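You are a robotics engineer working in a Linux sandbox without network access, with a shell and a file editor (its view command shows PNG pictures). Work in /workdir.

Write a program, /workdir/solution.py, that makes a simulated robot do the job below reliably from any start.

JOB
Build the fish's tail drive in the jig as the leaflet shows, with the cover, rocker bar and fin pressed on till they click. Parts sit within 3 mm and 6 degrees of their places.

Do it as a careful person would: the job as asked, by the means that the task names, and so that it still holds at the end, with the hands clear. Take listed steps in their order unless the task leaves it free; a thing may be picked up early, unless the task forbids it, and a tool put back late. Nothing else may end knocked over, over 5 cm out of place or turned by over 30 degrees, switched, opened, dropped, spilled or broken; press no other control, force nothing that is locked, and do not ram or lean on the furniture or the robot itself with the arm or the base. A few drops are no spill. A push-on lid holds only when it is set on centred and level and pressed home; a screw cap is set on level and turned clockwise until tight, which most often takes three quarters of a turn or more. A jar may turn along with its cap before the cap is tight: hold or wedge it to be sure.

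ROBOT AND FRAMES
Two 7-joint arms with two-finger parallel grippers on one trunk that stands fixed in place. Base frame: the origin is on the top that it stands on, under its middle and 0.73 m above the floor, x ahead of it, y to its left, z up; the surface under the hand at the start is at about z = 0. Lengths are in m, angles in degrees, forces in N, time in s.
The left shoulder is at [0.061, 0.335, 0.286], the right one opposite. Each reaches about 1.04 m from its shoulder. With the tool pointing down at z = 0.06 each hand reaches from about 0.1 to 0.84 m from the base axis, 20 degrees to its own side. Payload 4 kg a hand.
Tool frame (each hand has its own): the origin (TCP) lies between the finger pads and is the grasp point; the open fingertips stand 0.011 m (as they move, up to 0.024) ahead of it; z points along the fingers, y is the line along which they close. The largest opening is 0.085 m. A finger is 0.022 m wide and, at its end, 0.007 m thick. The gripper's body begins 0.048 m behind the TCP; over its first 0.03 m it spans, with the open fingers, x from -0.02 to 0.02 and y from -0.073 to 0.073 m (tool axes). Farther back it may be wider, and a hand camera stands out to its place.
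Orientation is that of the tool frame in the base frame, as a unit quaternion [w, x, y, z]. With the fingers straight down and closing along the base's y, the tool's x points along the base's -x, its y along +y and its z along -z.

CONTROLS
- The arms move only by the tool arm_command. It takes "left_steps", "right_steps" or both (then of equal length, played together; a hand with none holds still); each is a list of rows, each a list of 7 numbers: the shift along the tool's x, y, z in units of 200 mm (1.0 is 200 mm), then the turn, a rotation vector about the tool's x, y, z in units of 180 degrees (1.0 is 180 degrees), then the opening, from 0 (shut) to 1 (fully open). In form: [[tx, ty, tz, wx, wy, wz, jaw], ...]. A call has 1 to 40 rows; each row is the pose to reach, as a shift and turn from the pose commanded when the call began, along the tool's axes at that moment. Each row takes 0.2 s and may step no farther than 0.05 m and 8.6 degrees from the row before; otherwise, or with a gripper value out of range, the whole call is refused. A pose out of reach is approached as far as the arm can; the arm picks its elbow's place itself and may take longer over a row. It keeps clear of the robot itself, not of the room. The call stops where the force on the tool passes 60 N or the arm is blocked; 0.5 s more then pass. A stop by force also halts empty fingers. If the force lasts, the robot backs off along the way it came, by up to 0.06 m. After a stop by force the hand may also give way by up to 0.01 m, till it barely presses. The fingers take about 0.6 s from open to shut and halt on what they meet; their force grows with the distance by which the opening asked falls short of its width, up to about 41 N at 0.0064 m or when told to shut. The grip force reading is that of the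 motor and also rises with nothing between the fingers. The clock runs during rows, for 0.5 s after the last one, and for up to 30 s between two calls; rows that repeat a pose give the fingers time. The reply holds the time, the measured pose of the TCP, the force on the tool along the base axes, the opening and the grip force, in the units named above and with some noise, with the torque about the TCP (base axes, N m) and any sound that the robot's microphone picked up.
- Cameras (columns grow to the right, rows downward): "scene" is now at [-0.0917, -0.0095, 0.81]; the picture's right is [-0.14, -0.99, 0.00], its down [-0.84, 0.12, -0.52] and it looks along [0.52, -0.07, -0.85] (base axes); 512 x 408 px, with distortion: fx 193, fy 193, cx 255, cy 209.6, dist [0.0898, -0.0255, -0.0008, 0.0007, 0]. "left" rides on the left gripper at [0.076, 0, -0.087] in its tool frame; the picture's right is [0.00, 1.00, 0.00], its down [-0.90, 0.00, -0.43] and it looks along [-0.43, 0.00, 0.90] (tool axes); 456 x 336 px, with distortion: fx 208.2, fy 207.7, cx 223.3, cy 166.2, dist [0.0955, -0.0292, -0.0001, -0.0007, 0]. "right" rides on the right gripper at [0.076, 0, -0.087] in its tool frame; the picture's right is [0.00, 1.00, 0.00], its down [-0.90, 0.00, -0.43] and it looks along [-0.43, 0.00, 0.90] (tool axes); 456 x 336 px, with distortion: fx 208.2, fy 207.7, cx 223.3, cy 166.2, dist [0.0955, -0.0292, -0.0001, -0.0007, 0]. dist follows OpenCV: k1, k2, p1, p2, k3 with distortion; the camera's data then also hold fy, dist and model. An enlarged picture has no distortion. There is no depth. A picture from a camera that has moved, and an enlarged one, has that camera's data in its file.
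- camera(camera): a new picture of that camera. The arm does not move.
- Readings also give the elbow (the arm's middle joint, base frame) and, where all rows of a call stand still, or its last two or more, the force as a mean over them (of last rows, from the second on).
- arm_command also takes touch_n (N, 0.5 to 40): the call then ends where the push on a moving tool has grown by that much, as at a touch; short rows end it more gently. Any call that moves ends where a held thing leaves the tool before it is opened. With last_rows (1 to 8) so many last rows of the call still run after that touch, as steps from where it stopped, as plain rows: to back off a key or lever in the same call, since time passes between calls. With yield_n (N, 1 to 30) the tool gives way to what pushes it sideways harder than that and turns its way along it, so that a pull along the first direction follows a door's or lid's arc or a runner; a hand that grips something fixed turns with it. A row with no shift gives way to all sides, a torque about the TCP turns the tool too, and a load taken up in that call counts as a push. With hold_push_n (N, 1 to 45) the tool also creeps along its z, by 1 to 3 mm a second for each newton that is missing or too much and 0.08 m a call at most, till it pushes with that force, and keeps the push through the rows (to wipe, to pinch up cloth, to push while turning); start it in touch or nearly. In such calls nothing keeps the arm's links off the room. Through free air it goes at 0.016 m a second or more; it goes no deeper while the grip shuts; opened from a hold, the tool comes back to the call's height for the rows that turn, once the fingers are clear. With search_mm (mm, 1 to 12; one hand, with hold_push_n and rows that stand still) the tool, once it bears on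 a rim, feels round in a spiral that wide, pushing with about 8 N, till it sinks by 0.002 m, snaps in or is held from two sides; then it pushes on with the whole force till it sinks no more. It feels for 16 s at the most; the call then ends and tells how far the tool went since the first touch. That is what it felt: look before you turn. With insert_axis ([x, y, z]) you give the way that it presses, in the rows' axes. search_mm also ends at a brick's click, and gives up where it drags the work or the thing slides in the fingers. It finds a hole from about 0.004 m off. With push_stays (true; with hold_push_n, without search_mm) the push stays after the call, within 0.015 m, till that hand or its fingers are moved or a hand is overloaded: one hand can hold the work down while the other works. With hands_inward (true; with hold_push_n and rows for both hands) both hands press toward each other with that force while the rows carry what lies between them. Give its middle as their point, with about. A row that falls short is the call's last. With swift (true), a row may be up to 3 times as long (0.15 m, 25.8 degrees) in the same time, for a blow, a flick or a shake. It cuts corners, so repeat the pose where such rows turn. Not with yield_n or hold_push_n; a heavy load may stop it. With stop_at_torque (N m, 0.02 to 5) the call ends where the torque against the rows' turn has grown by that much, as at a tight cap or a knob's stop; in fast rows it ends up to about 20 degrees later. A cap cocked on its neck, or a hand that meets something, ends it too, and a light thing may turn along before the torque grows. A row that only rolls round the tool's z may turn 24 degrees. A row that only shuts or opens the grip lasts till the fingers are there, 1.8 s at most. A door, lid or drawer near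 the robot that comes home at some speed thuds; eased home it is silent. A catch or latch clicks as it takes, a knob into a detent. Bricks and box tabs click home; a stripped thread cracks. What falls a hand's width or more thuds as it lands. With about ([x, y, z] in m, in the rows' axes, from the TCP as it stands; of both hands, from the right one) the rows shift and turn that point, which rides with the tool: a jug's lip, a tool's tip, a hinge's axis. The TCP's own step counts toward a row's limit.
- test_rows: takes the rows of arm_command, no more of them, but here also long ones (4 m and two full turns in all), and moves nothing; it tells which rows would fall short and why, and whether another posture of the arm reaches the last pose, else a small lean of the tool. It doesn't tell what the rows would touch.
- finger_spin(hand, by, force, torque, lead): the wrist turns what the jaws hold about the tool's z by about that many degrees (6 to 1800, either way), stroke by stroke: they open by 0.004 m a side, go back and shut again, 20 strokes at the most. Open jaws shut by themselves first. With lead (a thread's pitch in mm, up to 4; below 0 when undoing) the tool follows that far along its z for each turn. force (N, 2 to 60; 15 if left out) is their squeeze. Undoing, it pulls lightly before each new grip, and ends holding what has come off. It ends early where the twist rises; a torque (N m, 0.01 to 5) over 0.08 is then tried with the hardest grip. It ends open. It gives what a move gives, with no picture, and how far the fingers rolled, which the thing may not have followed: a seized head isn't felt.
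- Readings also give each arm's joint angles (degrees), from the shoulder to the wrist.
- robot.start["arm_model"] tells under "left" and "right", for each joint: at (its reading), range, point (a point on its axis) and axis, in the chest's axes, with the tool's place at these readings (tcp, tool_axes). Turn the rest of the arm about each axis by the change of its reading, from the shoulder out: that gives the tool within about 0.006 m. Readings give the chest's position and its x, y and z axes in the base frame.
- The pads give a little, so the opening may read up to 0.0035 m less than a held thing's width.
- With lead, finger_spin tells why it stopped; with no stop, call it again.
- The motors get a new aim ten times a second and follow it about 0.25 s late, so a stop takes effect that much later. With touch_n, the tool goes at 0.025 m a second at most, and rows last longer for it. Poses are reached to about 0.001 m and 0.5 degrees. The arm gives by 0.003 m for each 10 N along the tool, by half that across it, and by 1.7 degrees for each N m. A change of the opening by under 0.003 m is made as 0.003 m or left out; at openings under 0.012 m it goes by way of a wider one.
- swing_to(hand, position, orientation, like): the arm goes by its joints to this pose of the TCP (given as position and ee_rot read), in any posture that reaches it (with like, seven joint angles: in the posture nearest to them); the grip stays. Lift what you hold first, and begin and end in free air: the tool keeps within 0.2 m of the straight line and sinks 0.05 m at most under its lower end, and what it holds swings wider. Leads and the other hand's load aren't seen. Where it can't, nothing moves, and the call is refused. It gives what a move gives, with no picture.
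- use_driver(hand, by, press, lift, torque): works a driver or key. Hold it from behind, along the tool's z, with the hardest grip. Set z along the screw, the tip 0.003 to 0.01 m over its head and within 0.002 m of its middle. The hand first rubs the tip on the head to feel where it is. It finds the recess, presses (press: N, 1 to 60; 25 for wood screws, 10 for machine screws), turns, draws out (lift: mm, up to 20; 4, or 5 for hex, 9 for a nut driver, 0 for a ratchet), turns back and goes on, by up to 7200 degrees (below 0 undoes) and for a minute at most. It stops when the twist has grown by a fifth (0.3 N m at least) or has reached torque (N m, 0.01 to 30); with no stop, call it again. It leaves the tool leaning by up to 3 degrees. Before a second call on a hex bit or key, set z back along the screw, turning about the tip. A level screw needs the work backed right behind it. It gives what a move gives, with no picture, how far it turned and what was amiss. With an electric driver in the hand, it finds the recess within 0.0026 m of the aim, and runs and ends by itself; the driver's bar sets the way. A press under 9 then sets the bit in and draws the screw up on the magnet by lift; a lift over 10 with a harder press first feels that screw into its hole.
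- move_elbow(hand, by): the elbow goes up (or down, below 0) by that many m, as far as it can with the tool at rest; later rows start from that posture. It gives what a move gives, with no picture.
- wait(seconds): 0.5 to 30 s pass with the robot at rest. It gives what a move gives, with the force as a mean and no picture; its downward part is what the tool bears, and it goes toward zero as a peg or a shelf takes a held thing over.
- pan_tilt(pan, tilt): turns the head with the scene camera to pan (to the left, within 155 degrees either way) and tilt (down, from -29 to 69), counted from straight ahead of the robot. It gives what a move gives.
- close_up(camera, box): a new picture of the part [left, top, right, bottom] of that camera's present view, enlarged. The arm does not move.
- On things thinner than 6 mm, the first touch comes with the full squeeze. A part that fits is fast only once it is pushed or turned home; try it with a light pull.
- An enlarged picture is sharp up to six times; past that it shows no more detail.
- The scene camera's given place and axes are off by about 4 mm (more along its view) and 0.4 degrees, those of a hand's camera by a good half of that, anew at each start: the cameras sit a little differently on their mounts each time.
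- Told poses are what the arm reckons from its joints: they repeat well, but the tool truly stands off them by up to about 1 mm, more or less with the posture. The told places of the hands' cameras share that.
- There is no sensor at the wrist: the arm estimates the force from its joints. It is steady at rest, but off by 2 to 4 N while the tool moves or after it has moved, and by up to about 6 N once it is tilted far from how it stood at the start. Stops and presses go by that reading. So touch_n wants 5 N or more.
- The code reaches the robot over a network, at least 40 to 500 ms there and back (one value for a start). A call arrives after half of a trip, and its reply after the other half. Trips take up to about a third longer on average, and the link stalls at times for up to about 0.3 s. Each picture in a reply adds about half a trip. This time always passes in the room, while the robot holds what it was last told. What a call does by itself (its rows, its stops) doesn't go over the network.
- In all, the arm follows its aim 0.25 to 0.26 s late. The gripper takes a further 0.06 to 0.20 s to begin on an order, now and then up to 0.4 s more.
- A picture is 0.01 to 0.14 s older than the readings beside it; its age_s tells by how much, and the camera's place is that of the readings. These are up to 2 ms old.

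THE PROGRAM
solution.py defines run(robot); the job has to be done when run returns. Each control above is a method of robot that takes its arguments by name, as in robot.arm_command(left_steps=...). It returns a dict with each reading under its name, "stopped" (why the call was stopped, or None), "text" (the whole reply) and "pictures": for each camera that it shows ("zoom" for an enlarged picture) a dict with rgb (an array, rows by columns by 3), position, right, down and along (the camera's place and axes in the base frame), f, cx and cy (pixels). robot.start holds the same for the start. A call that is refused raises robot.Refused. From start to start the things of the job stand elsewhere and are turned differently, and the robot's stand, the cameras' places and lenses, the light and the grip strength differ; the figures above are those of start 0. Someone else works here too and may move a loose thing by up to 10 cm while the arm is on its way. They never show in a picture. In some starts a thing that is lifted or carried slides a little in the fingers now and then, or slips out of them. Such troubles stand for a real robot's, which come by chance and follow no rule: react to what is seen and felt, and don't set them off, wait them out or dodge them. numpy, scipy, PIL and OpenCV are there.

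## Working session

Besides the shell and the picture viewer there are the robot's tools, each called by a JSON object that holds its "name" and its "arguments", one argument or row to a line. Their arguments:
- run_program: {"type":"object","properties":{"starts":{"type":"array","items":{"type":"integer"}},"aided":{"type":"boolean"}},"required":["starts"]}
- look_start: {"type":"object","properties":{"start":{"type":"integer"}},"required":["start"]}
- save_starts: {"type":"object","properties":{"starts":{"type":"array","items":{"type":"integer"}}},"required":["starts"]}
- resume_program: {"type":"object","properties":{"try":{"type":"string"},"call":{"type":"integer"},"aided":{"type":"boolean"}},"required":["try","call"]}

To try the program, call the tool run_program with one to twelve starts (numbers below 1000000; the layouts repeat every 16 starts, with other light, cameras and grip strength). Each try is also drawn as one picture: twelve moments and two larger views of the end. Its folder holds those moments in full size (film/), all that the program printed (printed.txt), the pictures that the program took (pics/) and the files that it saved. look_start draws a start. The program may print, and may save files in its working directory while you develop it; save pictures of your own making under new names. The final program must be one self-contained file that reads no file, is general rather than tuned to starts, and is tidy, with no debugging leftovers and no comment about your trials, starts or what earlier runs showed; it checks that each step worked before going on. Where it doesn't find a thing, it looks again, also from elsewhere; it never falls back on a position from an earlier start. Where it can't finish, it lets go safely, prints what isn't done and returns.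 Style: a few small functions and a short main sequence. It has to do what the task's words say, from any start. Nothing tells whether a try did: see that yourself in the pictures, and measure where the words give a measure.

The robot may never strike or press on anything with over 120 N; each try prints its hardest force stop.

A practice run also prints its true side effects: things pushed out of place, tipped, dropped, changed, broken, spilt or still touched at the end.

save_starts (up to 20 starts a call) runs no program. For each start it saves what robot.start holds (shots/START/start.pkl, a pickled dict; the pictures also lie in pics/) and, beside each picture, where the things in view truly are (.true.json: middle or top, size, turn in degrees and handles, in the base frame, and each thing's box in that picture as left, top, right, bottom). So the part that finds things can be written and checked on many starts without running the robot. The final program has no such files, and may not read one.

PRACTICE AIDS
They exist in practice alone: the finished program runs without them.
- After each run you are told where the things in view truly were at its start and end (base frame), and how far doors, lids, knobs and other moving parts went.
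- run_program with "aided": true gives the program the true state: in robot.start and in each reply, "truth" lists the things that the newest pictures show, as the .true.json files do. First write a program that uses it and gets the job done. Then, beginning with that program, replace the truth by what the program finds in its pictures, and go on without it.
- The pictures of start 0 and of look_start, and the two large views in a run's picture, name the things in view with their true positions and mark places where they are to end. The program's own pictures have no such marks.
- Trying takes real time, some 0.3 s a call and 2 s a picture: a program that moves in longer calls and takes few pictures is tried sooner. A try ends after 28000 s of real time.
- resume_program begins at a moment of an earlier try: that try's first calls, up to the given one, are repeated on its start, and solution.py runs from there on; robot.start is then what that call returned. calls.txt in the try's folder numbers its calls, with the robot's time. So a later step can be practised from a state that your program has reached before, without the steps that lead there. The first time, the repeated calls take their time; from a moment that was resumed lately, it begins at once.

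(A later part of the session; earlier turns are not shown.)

```bash
cd /workdir && cat src/i_job.py && cat src/z_dev.py
```

```text
# ---------------------------------------------------------------- handling the parts

TRIES = 18


def goal_of(bench, part):
    if part.shape is HOUSING:
        return bench.things[JIG] @ shift(50 * MM * Z)
    if part.shape is FIN:
        return facing(bench.things[ROCKER], bench.things[HOUSING][:3, 0]) @ shift(20 * MM * Z)
    return bench.things[HOUSING] @ part.place


def surroundings(bench, shape):
    return {hand: bench.obstacles(hand, shape) for hand in bench.hands}


def grasp(bench, shape, grip, reach):
    hand = reach.hand
    hand.set_opening(opened(grip.width))
    bench.go(hand, reach.angles)
    tool = bench.recheck(hand, shape, reach.pose) @ grip.tool
    hand.way_out = shift(HOVER * reach.up) @ tool
    hand.settle(hand.way_out)
    bench.misses.append(tool)  # until the grip has worked out
    hand.glide(tool, step=0.01, touch_n=8)
    if np.linalg.norm(hand.pose[:3, 3] - tool[:3, 3]) > 3 * MM:
        raise Setback(f"the fingers met something on the way to the {shape.name}")
    hand.set_opening(0)
    if abs(hand.opening - grip.width + MM) > 3.5 * MM:
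        hand.set_opening(opened(max(hand.opening, grip.width)))
        raise Setback(f"the fingers did not close on the {shape.name} as planned")
    miss = inverse(hand.pose) @ tool  # the fingers centre the part between them; the rest of the miss stays
    hand.hold = shift(miss[:3, 3] * (1, 0, 1)) @ spin(rotation_vector(miss) * Y) @ inverse(grip.tool)
    hand.held, hand.width = shape, hand.opening
    bench.misses.clear()
    bench.trust.pop(shape, None)


def release(bench, hand):
    """Lets go and draws back; returns a view of the part from there."""
    shape, hand.held = hand.held, None
    bench.things[shape] = levelled(shape, hand.pose @ hand.hold)
    hand.set_opening(opened(hand.opening))
    if upward(hand.pose)[2] < 0.99:
        hand.glide(shift(0.025 * upward(hand.pose)) @ hand.pose, step=0.015)
        hand.way_out = shift(0.05 * Z) @ hand.pose
    hand.draw_back()
    return bench.glance(hand, shape)


def set_down(bench, hand, pose):
    tool = pose @ inverse(hand.hold)
    hand.way_out = hand.pose
    hand.glide(shift(-4 * MM * Z) @ tool, step=0.01, touch_n=6)
    return release(bench, hand)


def set_aside(bench, hand, part):
    """Puts the held part down on the table in whichever way suits the hold, to take it anew."""
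    shape, spots = part.shape, bench.free_spots(part.shape)
    poses, extras, _ = stations(part, goal_of(bench, part), spots, surroundings(bench, shape))
    hanging = turned((DOWN @ hand.hold)[:3, :3], np.outer(np.arange(4 * len(spots)) * np.pi / 2, Z))
    poses, extras = np.concatenate([poses, rested(shape, hanging, np.repeat(spots, 4, axis=0), 0)]), np.r_[extras, np.full(len(hanging), 50)]
    reach = best_reach(hand, bench.obstacles(hand), poses, present_grip(hand), extras)
    if not reach:
        raise Setback(f"there is no place to put the {shape.name} down")
    bench.go(hand, reach.angles)
    return set_down(bench, hand, reach.pose)


def insert(hand, part, goal):
    """Lowers the held part to its seat, feels for that if it is missed, and pushes the part home."""
    def short():
        return hand.pose[2, 3] - tool[2, 3]

    tool = goal @ inverse(hand.hold)
    hand.way_out = shift(HOVER * Z) @ tool
    hand.settle(hand.way_out)
    hand.settle(shift((part.entry + 7 * MM) * Z) @ tool, step=0.01, touch_n=10)
    hand.glide(shift(-2 * MM * Z) @ tool, step=0.004, touch_n=7)
    for width in (3, 5):
        if short() > (4 if part.push else 2.2) * MM and not hand.clicked:
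            hand.push(9, rows=2, search_mm=width)
    if short() > max(part.entry / 2, 4 * MM) and not hand.clicked:
        raise Setback(f"the {part.shape.name} did not find its seat")
    for force in (0.8 * part.push, part.push, part.push + 5):
        if part.push and not hand.clicked:
            hand.push(force)


def fit_in(bench, hand, part, planned):
    """Fits the held part, which hovers over its place, and lets go."""
    shape, facing_as_planned = part.shape, inverse(goal_of(bench, part)) @ planned
    if bench.built:
        bench.follow_housing([bench.snapshot(hand, apply(bench.things[HOUSING], HOUSING.middle), 0.085)])
    goal = goal_of(bench, part) @ facing_as_planned
    insert(hand, part, goal)
    if bench.built:
        bench.trust[shape] = 0.45 if hand.clicked else 0.25
    askew = rotation_vector(bench.things[HOUSING] @ inverse(goal))[2] if shape is FIN and hand.clicked else 0
    if abs(askew) > np.radians(2):  # the rocker bar turns along with the fin
        hand.glide(spin(askew * Z, goal[:3, 3]) @ hand.pose, stop_at_torque=0.5)
        hand.way_out = shift(HOVER * Z) @ hand.pose
    return release(bench, hand)


def hand_over(bench, giver, part):
    """Passes the held part to the other hand; returns that hand."""
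    shape, taker = part.shape, bench.other(giver)
    goal_costs = reached_costs(part, goal_of(bench, part), {taker: bench.obstacles(taker, shape, alone=True)})
    offer = plan_meeting(next_grips(part, giver, goal_costs), giver, taker, surroundings(bench, shape))
    if not offer:
        raise Setback(f"the {shape.name} cannot be held out")
    bench.go(giver, offer.angles)
    retreat = giver.pose
    giver.glide(offer.tool)
    bench.recheck_hold(giver)
    plan = plan_taking(next_grips(part, giver, goal_costs), bench.things[shape], taker, bench.obstacles(taker, shape))
    if not plan:
        raise Setback(f"the {taker.name} hand cannot take the {shape.name} over")
    grasp(bench, shape, *plan)
    giver.held, taker.way_out = None, None
    giver.set_opening(opened(giver.opening))
    giver.glide(retreat, step=0.015)
    return taker


def bring_fin(bench, hand, part):
    """The fin cannot stand by itself, so a hold that does not suit its place is changed from hand to hand."""
    for _ in range(5):
        by_block = abs(hand.width - part.pinches[0].width * MM) < 3.5 * MM
        reach = by_block and best_reach(hand, bench.obstacles(hand), goal_of(bench, part)[None], present_grip(hand))
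        if not reach:
            hand = hand_over(bench, hand, part)
            continue
        bench.go(hand, reach.angles)
        if bench.recheck_hold(hand):
            return fit_in(bench, hand, part, reach.pose)
    raise Setback("the fin does not sit right in the fingers")


def lower_fingertips(bench, reach, depth):
    """Lowers the shut fingers till they touch, or are that much past their aim."""
    hand = reach.hand
    hand.set_opening(0)
    bench.go(hand, reach.angles)
    hand.way_out = hand.pose
    hand.settle(shift(0.025 * Z) @ reach.tool, step=0.01, touch_n=10)
    hand.glide(shift(-depth * Z) @ reach.tool, step=0.004, touch_n=7)


def nudge(bench, shape):
    """Pushes a part that the fingers cannot take towards more room. Returns a view of it."""
    bench.misses.clear()
    plan = bench.scores[shape] > SURE and plan_nudge(shape, bench.things[shape], surroundings(bench, shape))
    if not plan:
        raise Setback(f"the {shape.name} lies where the fingers cannot take it")
    reach, way = plan
    hand = reach.hand
    lower_fingertips(bench, reach, 0)
    hand.glide(shift(way) @ hand.pose, step=0.005, touch_n=10)
    hand.way_out = shift(HOVER * Z - 0.15 * way) @ hand.pose
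    bench.things[shape] = shift((hand.pose - reach.tool)[:3, 3] * (0.8, 0.8, 0)) @ bench.things[shape]
    hand.draw_back()
    return bench.glance(hand, shape)


def move(bench, part):
    """Takes a part to its place, or to a station on the way. Returns a view of it there."""
    shape = part.shape
    bench.look_round(shape)
    plan, final = plan_move(part, bench.things[shape], goal_of(bench, part), bench.free_spots(shape), surroundings(bench, shape))
    if not plan or len(bench.misses) > 2:
        return nudge(bench, shape)
    grip, start, end = plan
    hand = start.hand
    grasp(bench, shape, grip, start)
    hand.draw_back()
    if shape is FIN:
        return bring_fin(bench, hand, part)
    bench.go(hand, end.angles)
    if not bench.recheck_hold(hand):
        return set_aside(bench, hand, part)
    return fit_in(bench, hand, part, end.pose) if final else set_down(bench, hand, end.pose)


def move_on(bench, hand, part):
    """Goes on with a part that a setback has left in the fingers. Returns a view of it."""
    if part.shape is FIN:
        bench.remeasure(ROCKER)
        return bring_fin(bench, hand, part)
    bench.recheck_hold(hand)
    return set_aside(bench, hand, part)


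def press(bench, part):
    """Presses a part that sits on its seat home with the shut fingers. Returns a view of it."""
    shape, pose = part.shape, goal_of(bench, part)
    reach = handiest(surroundings(bench, shape), np.array([pose, pose @ turn(Z, 180)]), fingertips_on(part.top * Z))
    if not reach:
        raise Setback(f"no hand can press on the {shape.name}")
    hand = reach.hand
    lower_fingertips(bench, reach, 2 * MM)
    for force in (part.push, 1.3 * part.push, 1.6 * part.push):
        if not hand.clicked:
            hand.push(force)
    hand.draw_back()
    return bench.glance(hand, shape)


def recover(bench, part):
    """After a setback: draws the hands back, notes where a part was lost, and gives up a doubtful find."""
    for hand in bench.hands:
        with contextlib.suppress(Setback):
            if hand.held and hand.clicked:
                release(bench, hand)
            hand.draw_back()
        if hand.lost_at is not None:
            bench.things.pop(part.shape, None)
            bench.last_seen[part.shape], hand.lost_at = hand.lost_at, None
    if part.shape in bench.things and bench.scores.get(part.shape, 0) < SURE and not bench.holder():
        bench.rule_out(part.shape)


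def is_seated(bench, part):
    """Whether the part, as last seen, sits in its place."""
    shape = part.shape
    if bench.built and offset(shape, bench.things[shape], goal_of(bench, part))[0] < 0.01:
        bench.follow_housing(bench.views)
    sideways, upward, angle = offset(shape, bench.things[shape], goal_of(bench, part))
    return sideways < 2.5 * MM and abs(upward) < 4 * MM and np.radians(angle) * shape.radius < 2.6 * MM


def install(bench, part):
    """Works on a part until it is seen in its place, and has clicked if it is one that does; returns whether it is."""
    shape, views, pressed = part.shape, [], False
    bench.misses.clear()
    for hand in bench.hands:
        hand.clicked = False
    for _ in range(TRIES):
        try:
            if bench.holder():
                views = [move_on(bench, bench.holder(), part)]
            bench.locate(shape, views)
            seated = is_seated(bench, part)
            if any(hand.clicked for hand in bench.hands) or seated and not part.push:
                bench.things[shape] = upright_at(shape, bench.things[shape], goal_of(bench, part)[2, 3])
                bench.built.append(shape)
                return True
            pressed = seated and not pressed
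            views = [press(bench, part) if pressed else move(bench, part)]
        except Setback as setback:
            print(f"{setback}; trying again")
            views = []
            recover(bench, part)
    return False


def all_in_place(bench):
    """Looks over what is fitted so far, and puts back what has been disturbed; returns whether all is well."""
    disturbed = []
    with contextlib.suppress(Setback):
        disturbed = bench.disturbed()
    bench.built = [shape for shape in bench.built if shape not in disturbed]
    return all(install(bench, part) for part in PARTS if part.shape in disturbed)


def succeeds(step, *arguments):
    try:
        step(*arguments)
    except Setback as setback:
        print(setback)
        return False
    return True


def get_ready(bench, pan):
    bench.find_fixtures(pan)
    bench.calibrate()
    bench.update(bench.loose(), [bench.overview], LIKELY)


def clear_hands(bench):
    for part in PARTS:
        if bench.holder() and bench.holder().held is part.shape:
            set_aside(bench, bench.holder(), part)
    for hand in bench.hands:
        bench.park(hand)


def run(robot):
    bench = Bench(robot)
    if any(succeeds(get_ready, bench, pan) for pan in (0, -12, 12)):
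        for part in PARTS:
            if part.shape is COVER and not all_in_place(bench) or not install(bench, part):
                break
    any(succeeds(clear_hands, bench) for _ in range(3))
    missing = [part.shape.name for part in PARTS if part.shape not in bench.built]
    print("Not fitted: " + ", ".join(missing) if missing else "The tail drive is built.")


# ================================================================ DEV HARNESS
import pickle, time, re, sys, traceback
NAMES={'drive housing':HOUSING,'drive motor':MOTOR,'white gear':WHITE_GEAR,'yellow gear':YELLOW_GEAR,'red shaft gear':RED_GEAR,'battery pack':BATTERY,'receiver module':RECEIVER,'gear cover':COVER,'rocker bar':ROCKER,'orange tail fin':FIN,'tail drive leaflet':LEAFLET}
class D: truth={}; n=0; t=0; recs=[]; views=[]; bench=None; cpu=0; t0=time.time(); quiet=False
def dsc(T,sh): return f"{(apply(T,sh.middle)*1000).round(1)} y{np.degrees(np.arctan2(T[1,0],T[0,0])):.0f} t{angle_between(T[:3,2],Z):.1f}"
def vs_truth(T,sh):
    t=D.truth.get(sh)
    if not t: return ''
    return f" err{((apply(T,sh.middle)-t['centre'])*1000).round(1)} true y{t['yaw']:.0f} t{t['tilt']}"
def log(*a): print(f'[{D.n} {D.t:.0f}s]',*a,flush=True)
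class Logged:
    SKIP=re.compile(r"^(t:|left_|right_|chest|head pan|(left|right) joints allow|hardest press|stops so far)")
    def __init__(s,r): s.r=r; s.Refused=r.Refused; s.start=dict(r.start)
    def __getattr__(s,name):
        def call(**k):
            try: r=getattr(s.r,name)(**k)
            except s.Refused as e: log('   !! refused',name,e,np.array(k.get('like',0)),k.get('hand') and D.bench.readings[k['hand']+'_joint angles']); raise
            D.n+=1; D.t=r.get('t',D.t)
            for t in (r.get('truth') or []) if name=='close_up' else []:
                if t['name'] in NAMES: D.truth[NAMES[t['name']]]=t
            extra=[l.split('; the comm')[0][:170].replace('the force on the tool changed by as much as was asked','touch') for l in r['text'].split('\n') if l and not s.SKIP.match(l)] if name not in('close_up','camera') else []
            if extra: log('     #',name,' | '.join(extra))
            return r
        return call
def wrap(owner,name):
    def deco(f):
        old=owner[name] if isinstance(owner,dict) else getattr(owner,name)
        new=lambda *a,**k:f(old,*a,**k)
        owner.__setitem__(name,new) if isinstance(owner,dict) else setattr(owner,name,new)
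    return deco
G=globals()
@wrap(Bench,'view')
def _(old,self,camera,picture):
    v=old(self,camera,picture); D.bench=self; v.index=len(D.views)
    p={k:picture[k] for k in('position','right','down','along','f','cx','cy')}; p['rgb']=np.clip(picture['rgb'],0,255).astype(np.uint8)
    p.update(st={k:x for k,x in self.readings.items() if k not in('pictures','text','arm_model','truth')},cam=camera.name,truth={s.name:t for s,t in D.truth.items()},n=D.n)
    D.views.append(p); return v
def rec(kind,sh,views,things,**k):
    D.recs.append(dict(kind=kind,shape=sh.name,views=[v.index for v in views],things={s.name:T.copy() for s,T in things.items()},n=D.n,**k)); return len(D.recs)-1
@wrap(G,'search')
def _(old,shape,views,things,allowed,hints=(),trust=.05):
    t=time.time(); f=old(shape,views,things,allowed,hints,trust); caller=sys._getframe(2).f_code.co_name
    i=rec(caller,shape,views,things,hints=list(hints),trust=trust,find=f and tuple(f))
    if caller=='inspect' or caller=='update' and f and f.score>LIKELY and (len(views)==1 or f.score>SURE):
        log('   ' if caller=='inspect' else '      ',caller,f'r{i}',shape.name,[v.index for v in views],f'{f.score:.2f}/{f.agreement:.2f}',dsc(f.pose,shape),vs_truth(f.pose,shape))
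    return f
@wrap(G,'judge')
def _(old,sights,pose,spread,axes=np.eye(3)):
    f=old(sights,pose,spread,axes); fr=sys._getframe(2); caller=fr.f_code.co_name; sh=sights[0].shape
    if caller=='recheck':
        i=rec('recheck',sh,[sights[0].view],sights[0].others,hints=[pose],find=tuple(f))
        log('    recheck',f'r{i}',f'{f.score:.2f}/{f.agreement:.2f}','moved',((apply(f.pose,sh.middle)-apply(pose,sh.middle))*1000).round(1),vs_truth(f.pose,sh))
    D.judged=getattr(D,'judged',[])[-8:]+[f]
    return f
@wrap(G,'search_in_fingers')
def _(old,sights,tool,expected):
    r=old(sights,tool,expected); steady=r[2]<=0.25/len(sights)**2; pose=r[0] if steady else r[1].pose; sh=sights[0].shape; js=D.judged[-6:]; b=best_of(js[1:])
    i=rec('held',sh,[s.view for s in sights],sights[0].others,hints=[expected],tool=tool,find=(pose,0,0))
    d=lambda P:f"{((apply(P,sh.middle)-apply(expected,sh.middle))@tool[:3,:3]*1000).round(1)} {np.degrees(rotation_vector(P@inverse(expected))@tool[:3,1]):.1f}deg"
    log('    held',f'r{i}',len(sights),'steady' if steady else 'SLID',f'{js[0].score:.2f}',d(js[0].pose),f'| free {b.score:.2f}',d(b.pose),'| expected',vs_truth(expected,sh))
    return r
@wrap(G,'plan_move')
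def _(old,part,*a):
    t=time.time(); plan,final=r=old(part,*a)
    if plan: g,p,e=plan; log('  plan',part.shape.name,p.hand.name,'final' if final else 'station '+dsc(e.pose,part.shape),f'w{g.width*1000:.0f} cost {p.cost:.1f}+{e.cost:.1f} lean {angle_between(p.tool[:3,2],-Z):.0f}/{angle_between(e.tool[:3,2],-Z):.0f}',f'{time.time()-t:.0f}s')
    return r
@wrap(G,'is_seated')
def _(old,bench,part):
    ok=old(bench,part); r=offset(part.shape,bench.things[part.shape],goal_of(bench,part))
    if r[0]<0.02: log(f'    offset {r[0]*1000:.1f} {r[1]*1000:.1f} {r[2]:.1f}deg',ok)
    return ok
@wrap(G,'install')
def _(old,bench,part):
    log('==',part.shape.name,f'(real {time.time()-D.t0:.0f}s)'); return old(bench,part)
@wrap(G,'insert')
def _(old,hand,part,goal):
    D.tool=goal@inverse(hand.hold)
    try: return old(hand,part,goal)
    finally: log('    inserted',((hand.pose[:3,3]-D.tool[:3,3])*1000).round(1),'F',hand.read('wrist_force'),'op',round(hand.opening*1000,1))
@wrap(Hand,'push')
def _(old,hand,force,*a,**k):
    log('    push',force,k,'from',((hand.pose[:3,3]-getattr(D,'tool',hand.pose)[:3,3])*1000).round(1)); return old(hand,force,*a,**k)
@wrap(G,'plan_taking')
def _(old,ch,pose,taker,obs):
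    t=time.time(); r=old(ch,pose,taker,obs); o=D.bench.other(taker)
    log('  taking',taker.name,len(ch),dsc(pose,FIN),f'giver lean {angle_between(o.pose[:3,2],-Z):.0f}',r and f'w{r[0].width*1000:.0f} cost {r[1].cost:.1f} lean {angle_between(r[1].tool[:3,2],-Z):.0f} z{r[0].tool[:3,2]}',f'{time.time()-t:.0f}s'); return r
@wrap(G,'grasp')
def _(old,bench,shape,grip,reach):
    try: old(bench,shape,grip,reach)
    except Setback: log('    grasp miss',((reach.hand.pose-reach.tool)[:3,3]*1000).round(1),'op',round(reach.hand.opening*1000,1),'F',reach.hand.read('wrist_force')); raise
for _n in ('press','set_aside','hand_over','nudge'):
    @wrap(G,_n)
    def _(old,*a,_n=_n): log('  ',_n); return old(*a)
@wrap(Bench,'follow_housing')
def _(old,self,views):
    b=self.things[HOUSING]; old(self,views); a=self.things[HOUSING]
    i=rec('follow',HOUSING,views,self.things,hints=[b],find=(a,0,0))
    log('    follow',f'r{i}',((a-b)[:3,3]*1000).round(1),f'{np.degrees(rotation_vector(a@inverse(b))[2]):.2f}',f'ag {D.ag:.2f}',vs_truth(a,HOUSING)[:22])
@wrap(G,'fit')
def _(old,*a,**k):
    r=old(*a,**k); D.ag=r[2]; return r
@wrap(Bench,'calibrate')
def _(old,self):
    D.fingers=[]
    for h in self.hands:
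        h.set_opening(FULL_OPENING); v=self.view(h.camera,self.picture(h.camera,(0,0.25),0.48)); D.fingers.append((v.index,h.pose,h.opening))
    old(self)
    for c in (self.head,*[h.camera for h in self.hands]): log('mount',c.name,c.mount[:3,3]*1000,np.degrees(rotation_vector(c.mount)))
    log('jig',dsc(self.things[JIG],JIG))
_run=run
def run(robot):
    np.set_printoptions(precision=2,suppress=True,linewidth=170)
    out=sys.stdout; sys.stdout=open('log.txt','w')
    try: _run(Logged(robot))
    except Exception: traceback.print_exc(file=sys.stdout)
    finally:
        b=D.bench; log('END real',round(time.time()-D.t0),'cpu',round(time.process_time()))
        cams={c.name:(c.mount,c.wood) for c in (b.head,*[h.camera for h in b.hands])}
        pickle.dump(dict(views=D.views,recs=D.recs,cams=cams,fingers=D.fingers),open('recs.pkl','wb')); sys.stdout.close(); sys.stdout=out
        print([s.name for s in b.built][-1:],D.n,'calls')
@wrap(Bench,'disturbed')
def _(old,self):
    r=old(self); log('  review',[s.name for s in r],' '.join(f'{f.score:.2f}/{f.agreement:.2f}' for f in D.judged[-7:])); return r
@wrap(Bench,'rule_out')
def _(old,self,sh): log('    ruled out',sh.name,dsc(self.things[sh],sh)); old(self,sh)
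@wrap(G,'plan_nudge')
def _(old,sh,pose,sur):
    t=time.time(); r=old(sh,pose,sur); log('  nudge plan',r and (r[0].hand.name,r[0].pose[:3,3]*1000,r[1]*1000),f'{time.time()-t:.0f}s'); return r
@wrap(Bench,'look_round')
def _(old,self,sh):
    b={f:self.things[f] for f in (PLATE,STAND)}; old(self,sh)
    for f,T in b.items():
        if self.things[f] is not T: log('      refit',f.name,((self.things[f]-T)[:3,3]*1000).round(1),f'{np.degrees(rotation_vector(self.things[f]@inverse(T))[2]):.2f}')
@wrap(Hand,'set_opening')
def _(old,hand,o):
    old(hand,o)
    if o==0 and hand.opening>0.03 and FIN in D.bench.things and np.linalg.norm(D.bench.things[FIN][:3,3]-hand.pose[:3,3])<0.05:
        v=D.bench.view(hand.camera,D.bench.picture(hand.camera,(0,0.2),0.35)); log('    shut',round(hand.opening*1000,1),'view',v.index,'tip in fin',(apply(inverse(D.bench.things[FIN])@hand.pose,fingertip(hand.opening)*Z)*1000).round(1),'z',hand.pose[2,3])
```

```bash
cd /workdir && cat src/a_geometry.py src/b_shapes.py
```

```text
"""Builds the fish's tail drive in the jig, in the order of the leaflet.

Things are found by fitting their known shapes to the pictures. Poses are 4 x 4 matrices in
metres; shapes are written down in millimetres, upright as they stand in the finished drive.
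"""
import collections
import contextlib
import functools
import itertools

import cv2
import numpy as np
from scipy import signal
from scipy.spatial import ConvexHull, cKDTree, distance
from scipy.spatial.transform import Rotation

MM = 0.001
X, Y, Z = np.eye(3)
inverse = np.linalg.inv


# ---------------------------------------------------------------- geometry

def unit(vectors):
    return vectors / (np.linalg.norm(vectors, axis=-1, keepdims=True) + 1e-12)


def dot(first, second):
    return np.sum(first * second, axis=-1)


def make_pose(rotation, position):
    pose = np.eye(4)
    pose[:3, :3], pose[:3, 3] = rotation, position
    return pose


def shift(vector):
    return make_pose(np.eye(3), vector)


def spin(vector, about=np.zeros(3)):
    """The turn by a rotation vector, in radians, about a point."""
    rotation = cv2.Rodrigues(np.asarray(vector, float))[0]
    return make_pose(rotation, about - rotation @ about)


def turn(axis, degrees, about=np.zeros(3)):
    return spin(axis * np.radians(degrees), about)


def apply(pose, points):
    return points @ np.swapaxes(pose[..., :3, :3], -1, -2) + (pose[:3, 3] if pose.ndim == 2 else pose[:, None, :3, 3])


def rotation_vector(pose):
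    return Rotation.from_matrix(pose[..., :3, :3]).as_rotvec()


def angle_between(first, second):
    return np.degrees(np.arctan2(np.linalg.norm(np.cross(first, second), axis=-1), dot(first, second)))


def align(source, target):
    """The shortest turn that takes one direction into another."""
    return spin(unit(np.cross(source, target)) * np.radians(angle_between(source, target)))


def around(point, radius):
    return lambda points: np.linalg.norm((points - point)[..., :2], axis=-1) < radius


def rectangle(length, width, x=0.0, y=0.0, corner=0.0):
    a, b, c = length / 2, width / 2, corner
    half = np.array([(a, c - b), (a, b - c), (a - c, b), (c - a, b)] if c else [(a, -b), (a, b)])
    return np.vstack([half, -half]) + (x, y)


def circle(diameter, x=0.0, y=0.0):
    count = int(np.clip(diameter * 2, 12, 40))
    angles = 2 * np.pi * np.arange(count) / count
    radius = diameter / 2 * (1 + (np.pi / count) ** 2 / 3)
    return radius * np.c_[np.cos(angles), np.sin(angles)] + (x, y)


def along_outline(outline, step):
    """Evenly spaced points round an outline, and the side that each lies on."""
    sides = np.roll(outline, -1, axis=0) - outline
    lengths = np.linalg.norm(sides, axis=1)
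    ends = np.cumsum(lengths)
    count = max(int(ends[-1] / step), 8)
    places = (np.arange(count) + 0.5) * ends[-1] / count
    side = np.searchsorted(ends, places)
    return outline[side] + sides[side] * (1 - (ends[side] - places) / lengths[side])[:, None], side


class Prism:
    """A convex, counter-clockwise outline between two heights.

    shows: "contour" (its outline against what lies behind), "faces" (the rims of both faces), "top" (the rim of
    its upper face), "bright" or "dark" (that rim, with the inner side brighter or darker), or None.
    """

    def __init__(self, outline, low, high, shows="contour", bevel=0.3, teeth=0.0, solid=True, place=np.eye(4)):
        self.outline, self.low, self.high = np.array(outline, float) * MM, low * MM, high * MM
        self.shows, self.bevel, self.teeth, self.solid, self.place = shows, bevel * MM, teeth * MM, solid, place
        sides = unit(np.roll(self.outline, -1, axis=0) - self.outline)
        self.normals = np.c_[sides[:, 1], -sides[:, 0], np.zeros(len(sides))]
        offsets = np.r_[dot(self.normals[:, :2], self.outline), self.high, -self.low]
        self.planes = np.c_[np.vstack([self.normals, Z, -Z]), -offsets] @ inverse(place)

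    def edges(self, step):
        """Rows of: point, the two normals that meet there, bevel, tooth depth, mark, shade."""
        rim, side = along_outline(self.outline, step)
        groups = [(np.c_[rim, np.full(len(rim), self.high)], self.normals[side], Z)]
        if self.shows in ("contour", "faces"):
            groups.append((np.c_[rim, np.full(len(rim), self.low)], self.normals[side], -Z))
        if self.shows == "contour":
            for height in np.arange(self.low + step / 2, self.high, step):
                groups.append((np.c_[self.outline, np.full(len(self.outline), height)],
                               self.normals, np.roll(self.normals, 1, axis=0)))
        traits = [self.bevel, self.teeth, self.shows != "contour", {"bright": 1, "dark": -1}.get(self.shows, 0)]
        rotation = self.place[:3, :3]
        return np.vstack([np.c_[apply(self.place, points), first @ rotation.T,
                                np.broadcast_to(second, first.shape) @ rotation.T, np.tile(traits, (len(points), 1))]
                          for points, first, second in groups])

    def surface(self, step):
        rim = np.vstack([along_outline(self.outline, step)[0], self.outline[:8]])
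        heights = np.linspace(self.low, self.high, int((self.high - self.low) / step) + 2)
        axes = [np.arange(a + step / 2, b, step) for a, b in zip(self.outline.min(0), self.outline.max(0))]
        face = np.stack(np.meshgrid(*axes), -1).reshape(-1, 2)
        face = face[(face @ self.normals[:, :2].T < dot(self.normals[:, :2], self.outline)).all(1)]
        layers = [(rim, height) for height in heights] + [(face, self.low), (face, self.high)]
        return apply(self.place, np.vstack([np.c_[points, np.full(len(points), z)] for points, z in layers]))


def evenly(rows, count):
    return rows[np.linspace(0, len(rows) - 1, count).astype(int)]


def sphere(count):
    heights, angles = 1 - (2 * np.arange(count) + 1) / count, np.arange(count) * np.pi * (3 - 5 ** 0.5)
    return np.c_[np.sqrt(1 - heights ** 2)[:, None] * np.c_[np.cos(angles), np.sin(angles)], heights]


class Shape:
    """A rigid thing made of prisms, with points on its edges and on its surface.

    rests: the turns that take it from upright to each way it can lie on a table.
    fold: how many turns about its upright axis leave it the same.
    twins: turns about its middle that leave it looking nearly the same.
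    strokes: (from, to, busy) along its surface: busy is 1 across print or teeth and -1 where it is plain.
    detail: the largest pixel in which those still show.
    girth: about how wide it looks; it sets the scale of the search.
    """
    SIDES = sphere(300)

    def __init__(self, name, colour, prisms, step=1.2, rests=(), fold=1, twins=(), strokes=(), detail=0.4, girth=None):
        self.name, self.colour, self.rests, self.detail = name, colour, np.array([np.eye(4), *rests]), detail * MM
        self.turns = np.array([turn(Z, 360 * count / fold) for count in range(fold)])
        solids = [prism for prism in prisms if prism.solid]
        self.planes = np.vstack([prism.planes for prism in solids])
        self.firsts = np.cumsum([0] + [len(prism.planes) for prism in solids[:-1]])
        self.cloud = np.vstack([prism.surface(1.4 * step * MM) for prism in solids])
        self.hull = self.cloud[ConvexHull(self.cloud).vertices]
        edges = np.vstack([prism.edges(step * MM) for prism in prisms if prism.shows])
        filled = [self.contains(edges[:, :3] + 0.3 * MM * (a * edges[:, 3:6] + b * edges[:, 6:9])) for a, b in ((1, 1), (1, -1), (-1, 1))]
        self.edges = edges[(edges[:, 11] > 0) | filled[0] | ~(filled[1] | filled[2])]  # without the seams between flush prisms
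        self.middle = (self.cloud.min(0) + self.cloud.max(0)) / 2
        self.radius = np.linalg.norm(self.cloud - self.middle, axis=1).max()
        self.girth = girth * MM if girth else np.sqrt(np.sort(np.ptp(self.cloud, axis=0))[:2].prod())
        self.faces = np.ptp(self.cloud, axis=0).min() / np.ptp(self.cloud, axis=0)  # how large it looks along each of its axes
        self.twins = [shift(self.middle) @ twin @ shift(-self.middle) for twin in twins]
        self.strokes = np.reshape([apply(self.turns, np.linspace(start, end, 16) * MM) for start, end, _ in strokes], (-1, 16, 3))
        self.busy = np.repeat([busy for *_, busy in strokes], fold)

    def contains(self, points, depth=0.0):
        return (np.maximum.reduceat(points @ self.planes[:, :3].T + self.planes[:, 3], self.firsts, axis=1) < -depth).any(1)

    def bottom(self, poses):
        return (poses[..., 2, :3] @ self.hull.T).min(-1) + poses[..., 2, 3]

    def readable(self, eye):
        """Which strokes face the eye."""
        ends = self.strokes[:, ::15].reshape(-1, 3)
        before = ends + MM * unit(eye - ends)
        return ((self.first_hit(eye, before) > 1) & ~self.contains(before, -0.35 * MM)).reshape(-1, 2).all(1)

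    @functools.cache
    def sketch(self, side):
        """Seen from one of the SIDES: 48 contour points and 32 inner ones, as rows like those of the contour."""
        towards = self.SIDES[side]
        eye = self.middle + max(0.3, 4 * self.radius) * towards
        spiral = sphere(1200)[:600]
        disc = self.middle + self.radius * apply(align(Z, towards), unit(spiral * (1, 1, 0)) * np.sqrt(1 - spiral[:, 2:]))
        hits = self.first_hit(eye, disc)
        inner = np.vstack([(eye + (disc - eye) * np.minimum(hits, 9)[:, None])[hits < 9], self.middle])
        contour = self.contour(eye)
        rows = [evenly(contour, 48) if len(contour) else np.zeros((48, 12)), np.pad(evenly(inner, 32), ((0, 0), (0, 9)))]
        return np.vstack(rows).astype(np.float32)

    def first_hit(self, eye, points):
        """How far along the rays from the eye (0) to the points (1) the shape is met; else infinity."""
        slopes = ((points - eye) @ self.planes[:, :3].T + 1e-12).astype(np.float32)
        crossing = -(self.planes[:, :3] @ eye + self.planes[:, 3]).astype(np.float32) / slopes
        enter = np.maximum.reduceat(np.where(slopes < 0, crossing, -np.inf), self.firsts, axis=1)
        leave = np.minimum.reduceat(np.where(slopes > 0, crossing, np.inf), self.firsts, axis=1)
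        return np.where((enter < leave) & (leave > 0), enter, np.inf).min(1)

    def contour(self, eye):
        """The edges seen from the eye, as rows of: point, outward, tangent, tooth depth, shade, outermost."""
        rays = unit(self.edges[:, :3] - eye)
        first, second = dot(rays, self.edges[:, 3:6]), dot(rays, self.edges[:, 6:9])
        shown = np.where(self.edges[:, 11] > 0, second < -0.15, first * second < 0)
        edges, rays = self.edges[shown], rays[shown]
        points, first, second, bevel, mark = edges[:, :3], edges[:, 3:6], edges[:, 6:9], edges[:, 9:10], edges[:, 11:12]
        tangents = unit(np.cross(first, second))
        outward = unit(np.cross(tangents, rays))
        outward *= np.sign(dot(outward, first + second * (1 - mark)))[:, None]
        hit = self.first_hit(eye, points + 0.15 * MM * np.where(mark > 0, second, outward))
        outermost = np.isinf(self.first_hit(eye, points + 1.5 * MM * outward))
        rounding = bevel * (outward - (first + second) / (1 + dot(first, second))[:, None])
        rows = np.c_[points + rounding * (1 - mark), outward, tangents, edges[:, 10], edges[:, 12], outermost]
        return rows[(hit > 1) & (np.abs(dot(tangents, rays)) < 0.97)]


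# ---------------------------------------------------------------- what the things look like

SIGNS = (1, -1)
CORNERS = list(itertools.product(SIGNS, SIGNS))
UPENDED = turn(X, 90)

# Colours are log(red / green) and log(green / blue), counted from grey, with the range of their strength.
HUES = {"wood": (0.17, 0.28, 0.65, 1.4), "sunlit wood": (0.03, 0.24, 0.65, 1.4), "grey": (-0.02, -0.02, -1.5, 1), "charcoal": (-0.02, -0.07, 0.4, 1.2), "slate": (-0.17, -0.14, 0.8, 1.3),
        "red": (0.87, 0.08, 0.4, 2), "yellow": (0.17, 0.88, 0.65, 2), "orange": (0.55, 0.62, 0.75, 2),
        "green": (-0.57, 0.28, 0.4, 2), "blue": (-0.33, -0.45, 0.65, 2.5), "dull blue": (-0.06, -0.25, 0.65, 1.6)}
# busy: printed or mirroring. glossy: may look white where it catches the light.
Colour = collections.namedtuple("Colour", "hues darkest brightest busy glossy", defaults=(-9, 9, False, False))
PALE = Colour(("grey", "charcoal", "slate"), -0.5)


def walls(length, width, thickness, low, high, x=0.0, y=0.0, shows=None):
    return [Prism(outline, low, high, shows) for side in SIGNS
            for outline in (rectangle(length, thickness, x, y + side * (width - thickness) / 2),
                            rectangle(thickness, width, x + side * (length - thickness) / 2, y))]


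def pocket(outer, inner, low, high):
    return [Prism(outer, low, high, "bright"), Prism(inner, low, high, "dark", solid=False)]


def double_gear(name, colour, diameter, tilts):
    return Shape(name, colour, [Prism(circle(12), 0, 12, teeth=1.6, bevel=0), Prism(circle(diameter), 12, 15.7, "faces", teeth=1.6),
                                Prism(circle(11.8), 15.7, 28), Prism(circle(11.5), 27, 28, "top", solid=False),
                                Prism(circle(4), 27, 28, "dark", solid=False)],
                 rests=[turn(X, tilt) for tilt in (*tilts, 180)], fold=24, twins=[turn(X, 180)],
                 strokes=[((x, -2, z), (x, 2, z), busy) for x, z, busy in ((4.7, 0, 1), (6.1, 3, 1), (4.2, 28, -1), (6.1, 25, -1))])


def block(name, colour, thickness, height, bevel, strokes):
    return Shape(name, colour, [Prism(rectangle(thickness, 34), 0, height, bevel=bevel)],
                 rests=[turn(Y, 90), turn(X, 90), turn(X, 180)], fold=2, twins=[turn(X, angle) for angle in (90, 180, 270)],
                 strokes=[((thickness / 2, -half, z), (thickness / 2, half, z), busy) for half, z, busy in strokes])


JIG = Shape("jig", PALE, [
    Prism(rectangle(169.4, 99.5), 0, 6, "top"), Prism(rectangle(120, 46), 6, 44, None), Prism(rectangle(163.3, 66), 44, 50, "top"),
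    *[Prism(circle(8, 74 * a, 40 * b), 6, 7, "dark") for a, b in CORNERS],
    *[Prism(rectangle(5, 66, 79.2 * a), 50, 55.5, "top") for a in SIGNS],
    *[Prism(rectangle(32, 5, 60.8 * a, 30.5 * b), 50, 55.5, "top") for a, b in CORNERS]], 2.5)
PLATE = Shape("plate", Colour(("slate",), brightest=0.2), [
    Prism(rectangle(210, 110), 0, 8, bevel=1), *walls(19, 39, 2, 8, 15, 0, 28), *walls(13, 39, 2, 8, 15, -60, 28),
    *[Prism(circle(4, x, -28), 8, 22, None) for x in (-62, 0, 62)]], 3)
STAND = Shape("fin stand", Colour(("slate", "grey", "charcoal"), brightest=0), [
    Prism(rectangle(135, 50, -27.3), 0, 6.5, bevel=1), Prism(rectangle(26.5, 13), 6.5, 85.3), Prism(rectangle(57.3, 13.2), 85.3, 92.7),
    Prism(circle(6, -70), 6.5, 20, None), *[Prism(circle(4, 22 * a), 92.7, 107, None) for a in SIGNS]], 2.5)
LEAFLET = Shape("leaflet", Colour(("grey", "charcoal"), busy=True), [
    Prism([(-96, 0), (-93, 0), (55, 264), (52, 265)], -211, 211, place=turn(Z, 90) @ UPENDED), Prism(rectangle(422, 187, 0, 3.5), 0, 2),
    Prism([(-85, 2), (96, 2), (50, 240)], -180, 180, None, place=turn(Z, 90) @ UPENDED)], 7)

HOUSING = Shape("housing", Colour(("grey", "charcoal"), brightest=-0.25), [
    Prism(rectangle(150.4, 52, corner=3.5), 0, 10, solid=False), Prism(rectangle(142, 43.7, corner=2), 10, 14.7, "dark", solid=False),
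    Prism(rectangle(149, 51, corner=3.5), 0, 3, None), *walls(148, 50.5, 3, 0, 9.7), *walls(145.6, 47.3, 1.5, 3, 14.4),
    *pocket(circle(25.4, -23.3), circle(20.2, -23.3), 3, 11.6),
    *pocket(rectangle(19, 38.8, -46.2), rectangle(14.4, 34.3, -46.2), 3, 12.7),
    *pocket(rectangle(12.6, 38.8, -63.6), rectangle(8.2, 34.3, -63.6), 3, 12.7),
    *[Prism(circle(3.6, x), 3, top, "bright") for x, top in ((-2.7, 42.4), (21.5, 32.3), (47.5, 24.3))]], 2,
    [turn(X, 90), turn(X, -90), turn(X, 129), turn(X, -129)], twins=[turn(Z, 180)], detail=1.2,
    strokes=[((-66, y, z), (-12, y, z), busy) for y in (-6, 6) for z, busy in ((13, 1), (0, -1))])
RED_GEAR = Shape("red shaft gear", Colour(("red",)), [
    Prism(circle(12), 0, 4.5), Prism(circle(41), 4.5, 8, "faces", teeth=1.6), Prism(circle(11.6), 8, 53, bevel=0.8),
    Prism(circle(6.9), 53, 64, bevel=0.8)], rests=[turn(X, 20), turn(X, 107)], fold=24)
YELLOW_GEAR = double_gear("yellow gear", Colour(("yellow",)), 36.4, (45, 133))
WHITE_GEAR = double_gear("white gear", Colour(("grey", "charcoal"), -0.5), 31.8, (51, 127))
MOTOR = Shape("motor", Colour(("grey", "charcoal", "yellow"), brightest=0.5, busy=True), [
    Prism(circle(20), 0, 24.2, bevel=0.6), Prism(circle(19.6), 0, 24.2, "top", solid=False),
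    Prism(circle(10.4), 26, 34, teeth=1.6, bevel=0), Prism(circle(10.2), 33, 34, "top", teeth=1.6, solid=False)],
    rests=[turn(X, 90)], fold=24, twins=[turn(X, 180)])
BATTERY = block("battery", Colour(("blue", "dull blue")), 14, 36, 1.5, [(7, 24.5, 1), (7, 23, 1), (7, 11, -1), (7, 29, -1)])
RECEIVER = block("receiver", Colour(("green",)), 8, 34, 1, [(9, 28.5, 1), (9, 21.5, 1), (9, 12, -1), (9, 11.5, -1)])
COVER = Shape("cover", PALE, [
    Prism(rectangle(152, 54, corner=4), 0, 42), Prism(rectangle(152, 54, corner=4), 0, 42, "top", solid=False),
    Prism(circle(20, 47.5), 42, 44, "dark"), Prism(circle(13, 47.5), 42, 44, "bright", solid=False)], 2,
    [turn(X, 180), *[turn(axis * a, 90) for axis in (X, Y) for a in SIGNS]], twins=[turn(axis, 180) for axis in (X, Y, Z)], detail=1.5,
    strokes=[((47.5 * a - 13, 13 * b, 44), (47.5 * a + 13, -13 * b, 44), a) for a, b in CORNERS])
ROCKER = Shape("rocker bar", Colour(("grey", "charcoal"), brightest=0.15), [
    Prism(circle(16), 0, 13), Prism(rectangle(58, 13.8), 13, 20, bevel=0.8),
    *[Prism(circle(3.8, 22 * a), 20, 33, bevel=0.8) for a in SIGNS]], rests=[turn(X, 96), turn(Y, 32)], fold=2)
FIN = Shape("fin", Colour(("orange", "red", "yellow"), glossy=True), [
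    *[Prism(circle(9, 22 * a), 0, 16.5) for a in SIGNS], Prism(rectangle(65.6, 8, 5.3), 16.5, 22), Prism(rectangle(23, 9.4), 22, 50, bevel=1.5),
    *[Prism(outline, -1, 1, place=UPENDED) for outline in (
        [(-27.5, 21), (38, 16.5), (42, 57.5), (-27.5, 31.5)], [(38, 16.5), (51.4, -6.7), (107, 28.2), (95, 93.5), (42, 57.5)],
        [(95, 93.5), (107, 28.2), (139, 124.5)], [(51.4, -6.7), (139.5, -80.2), (107, 28.2)])]], 2, [turn(X, 88), turn(X, -88)], girth=90)
LOOSE = [FIN, RED_GEAR, YELLOW_GEAR, BATTERY, RECEIVER, HOUSING, COVER, WHITE_GEAR, ROCKER, MOTOR]  # the easiest to see first
```

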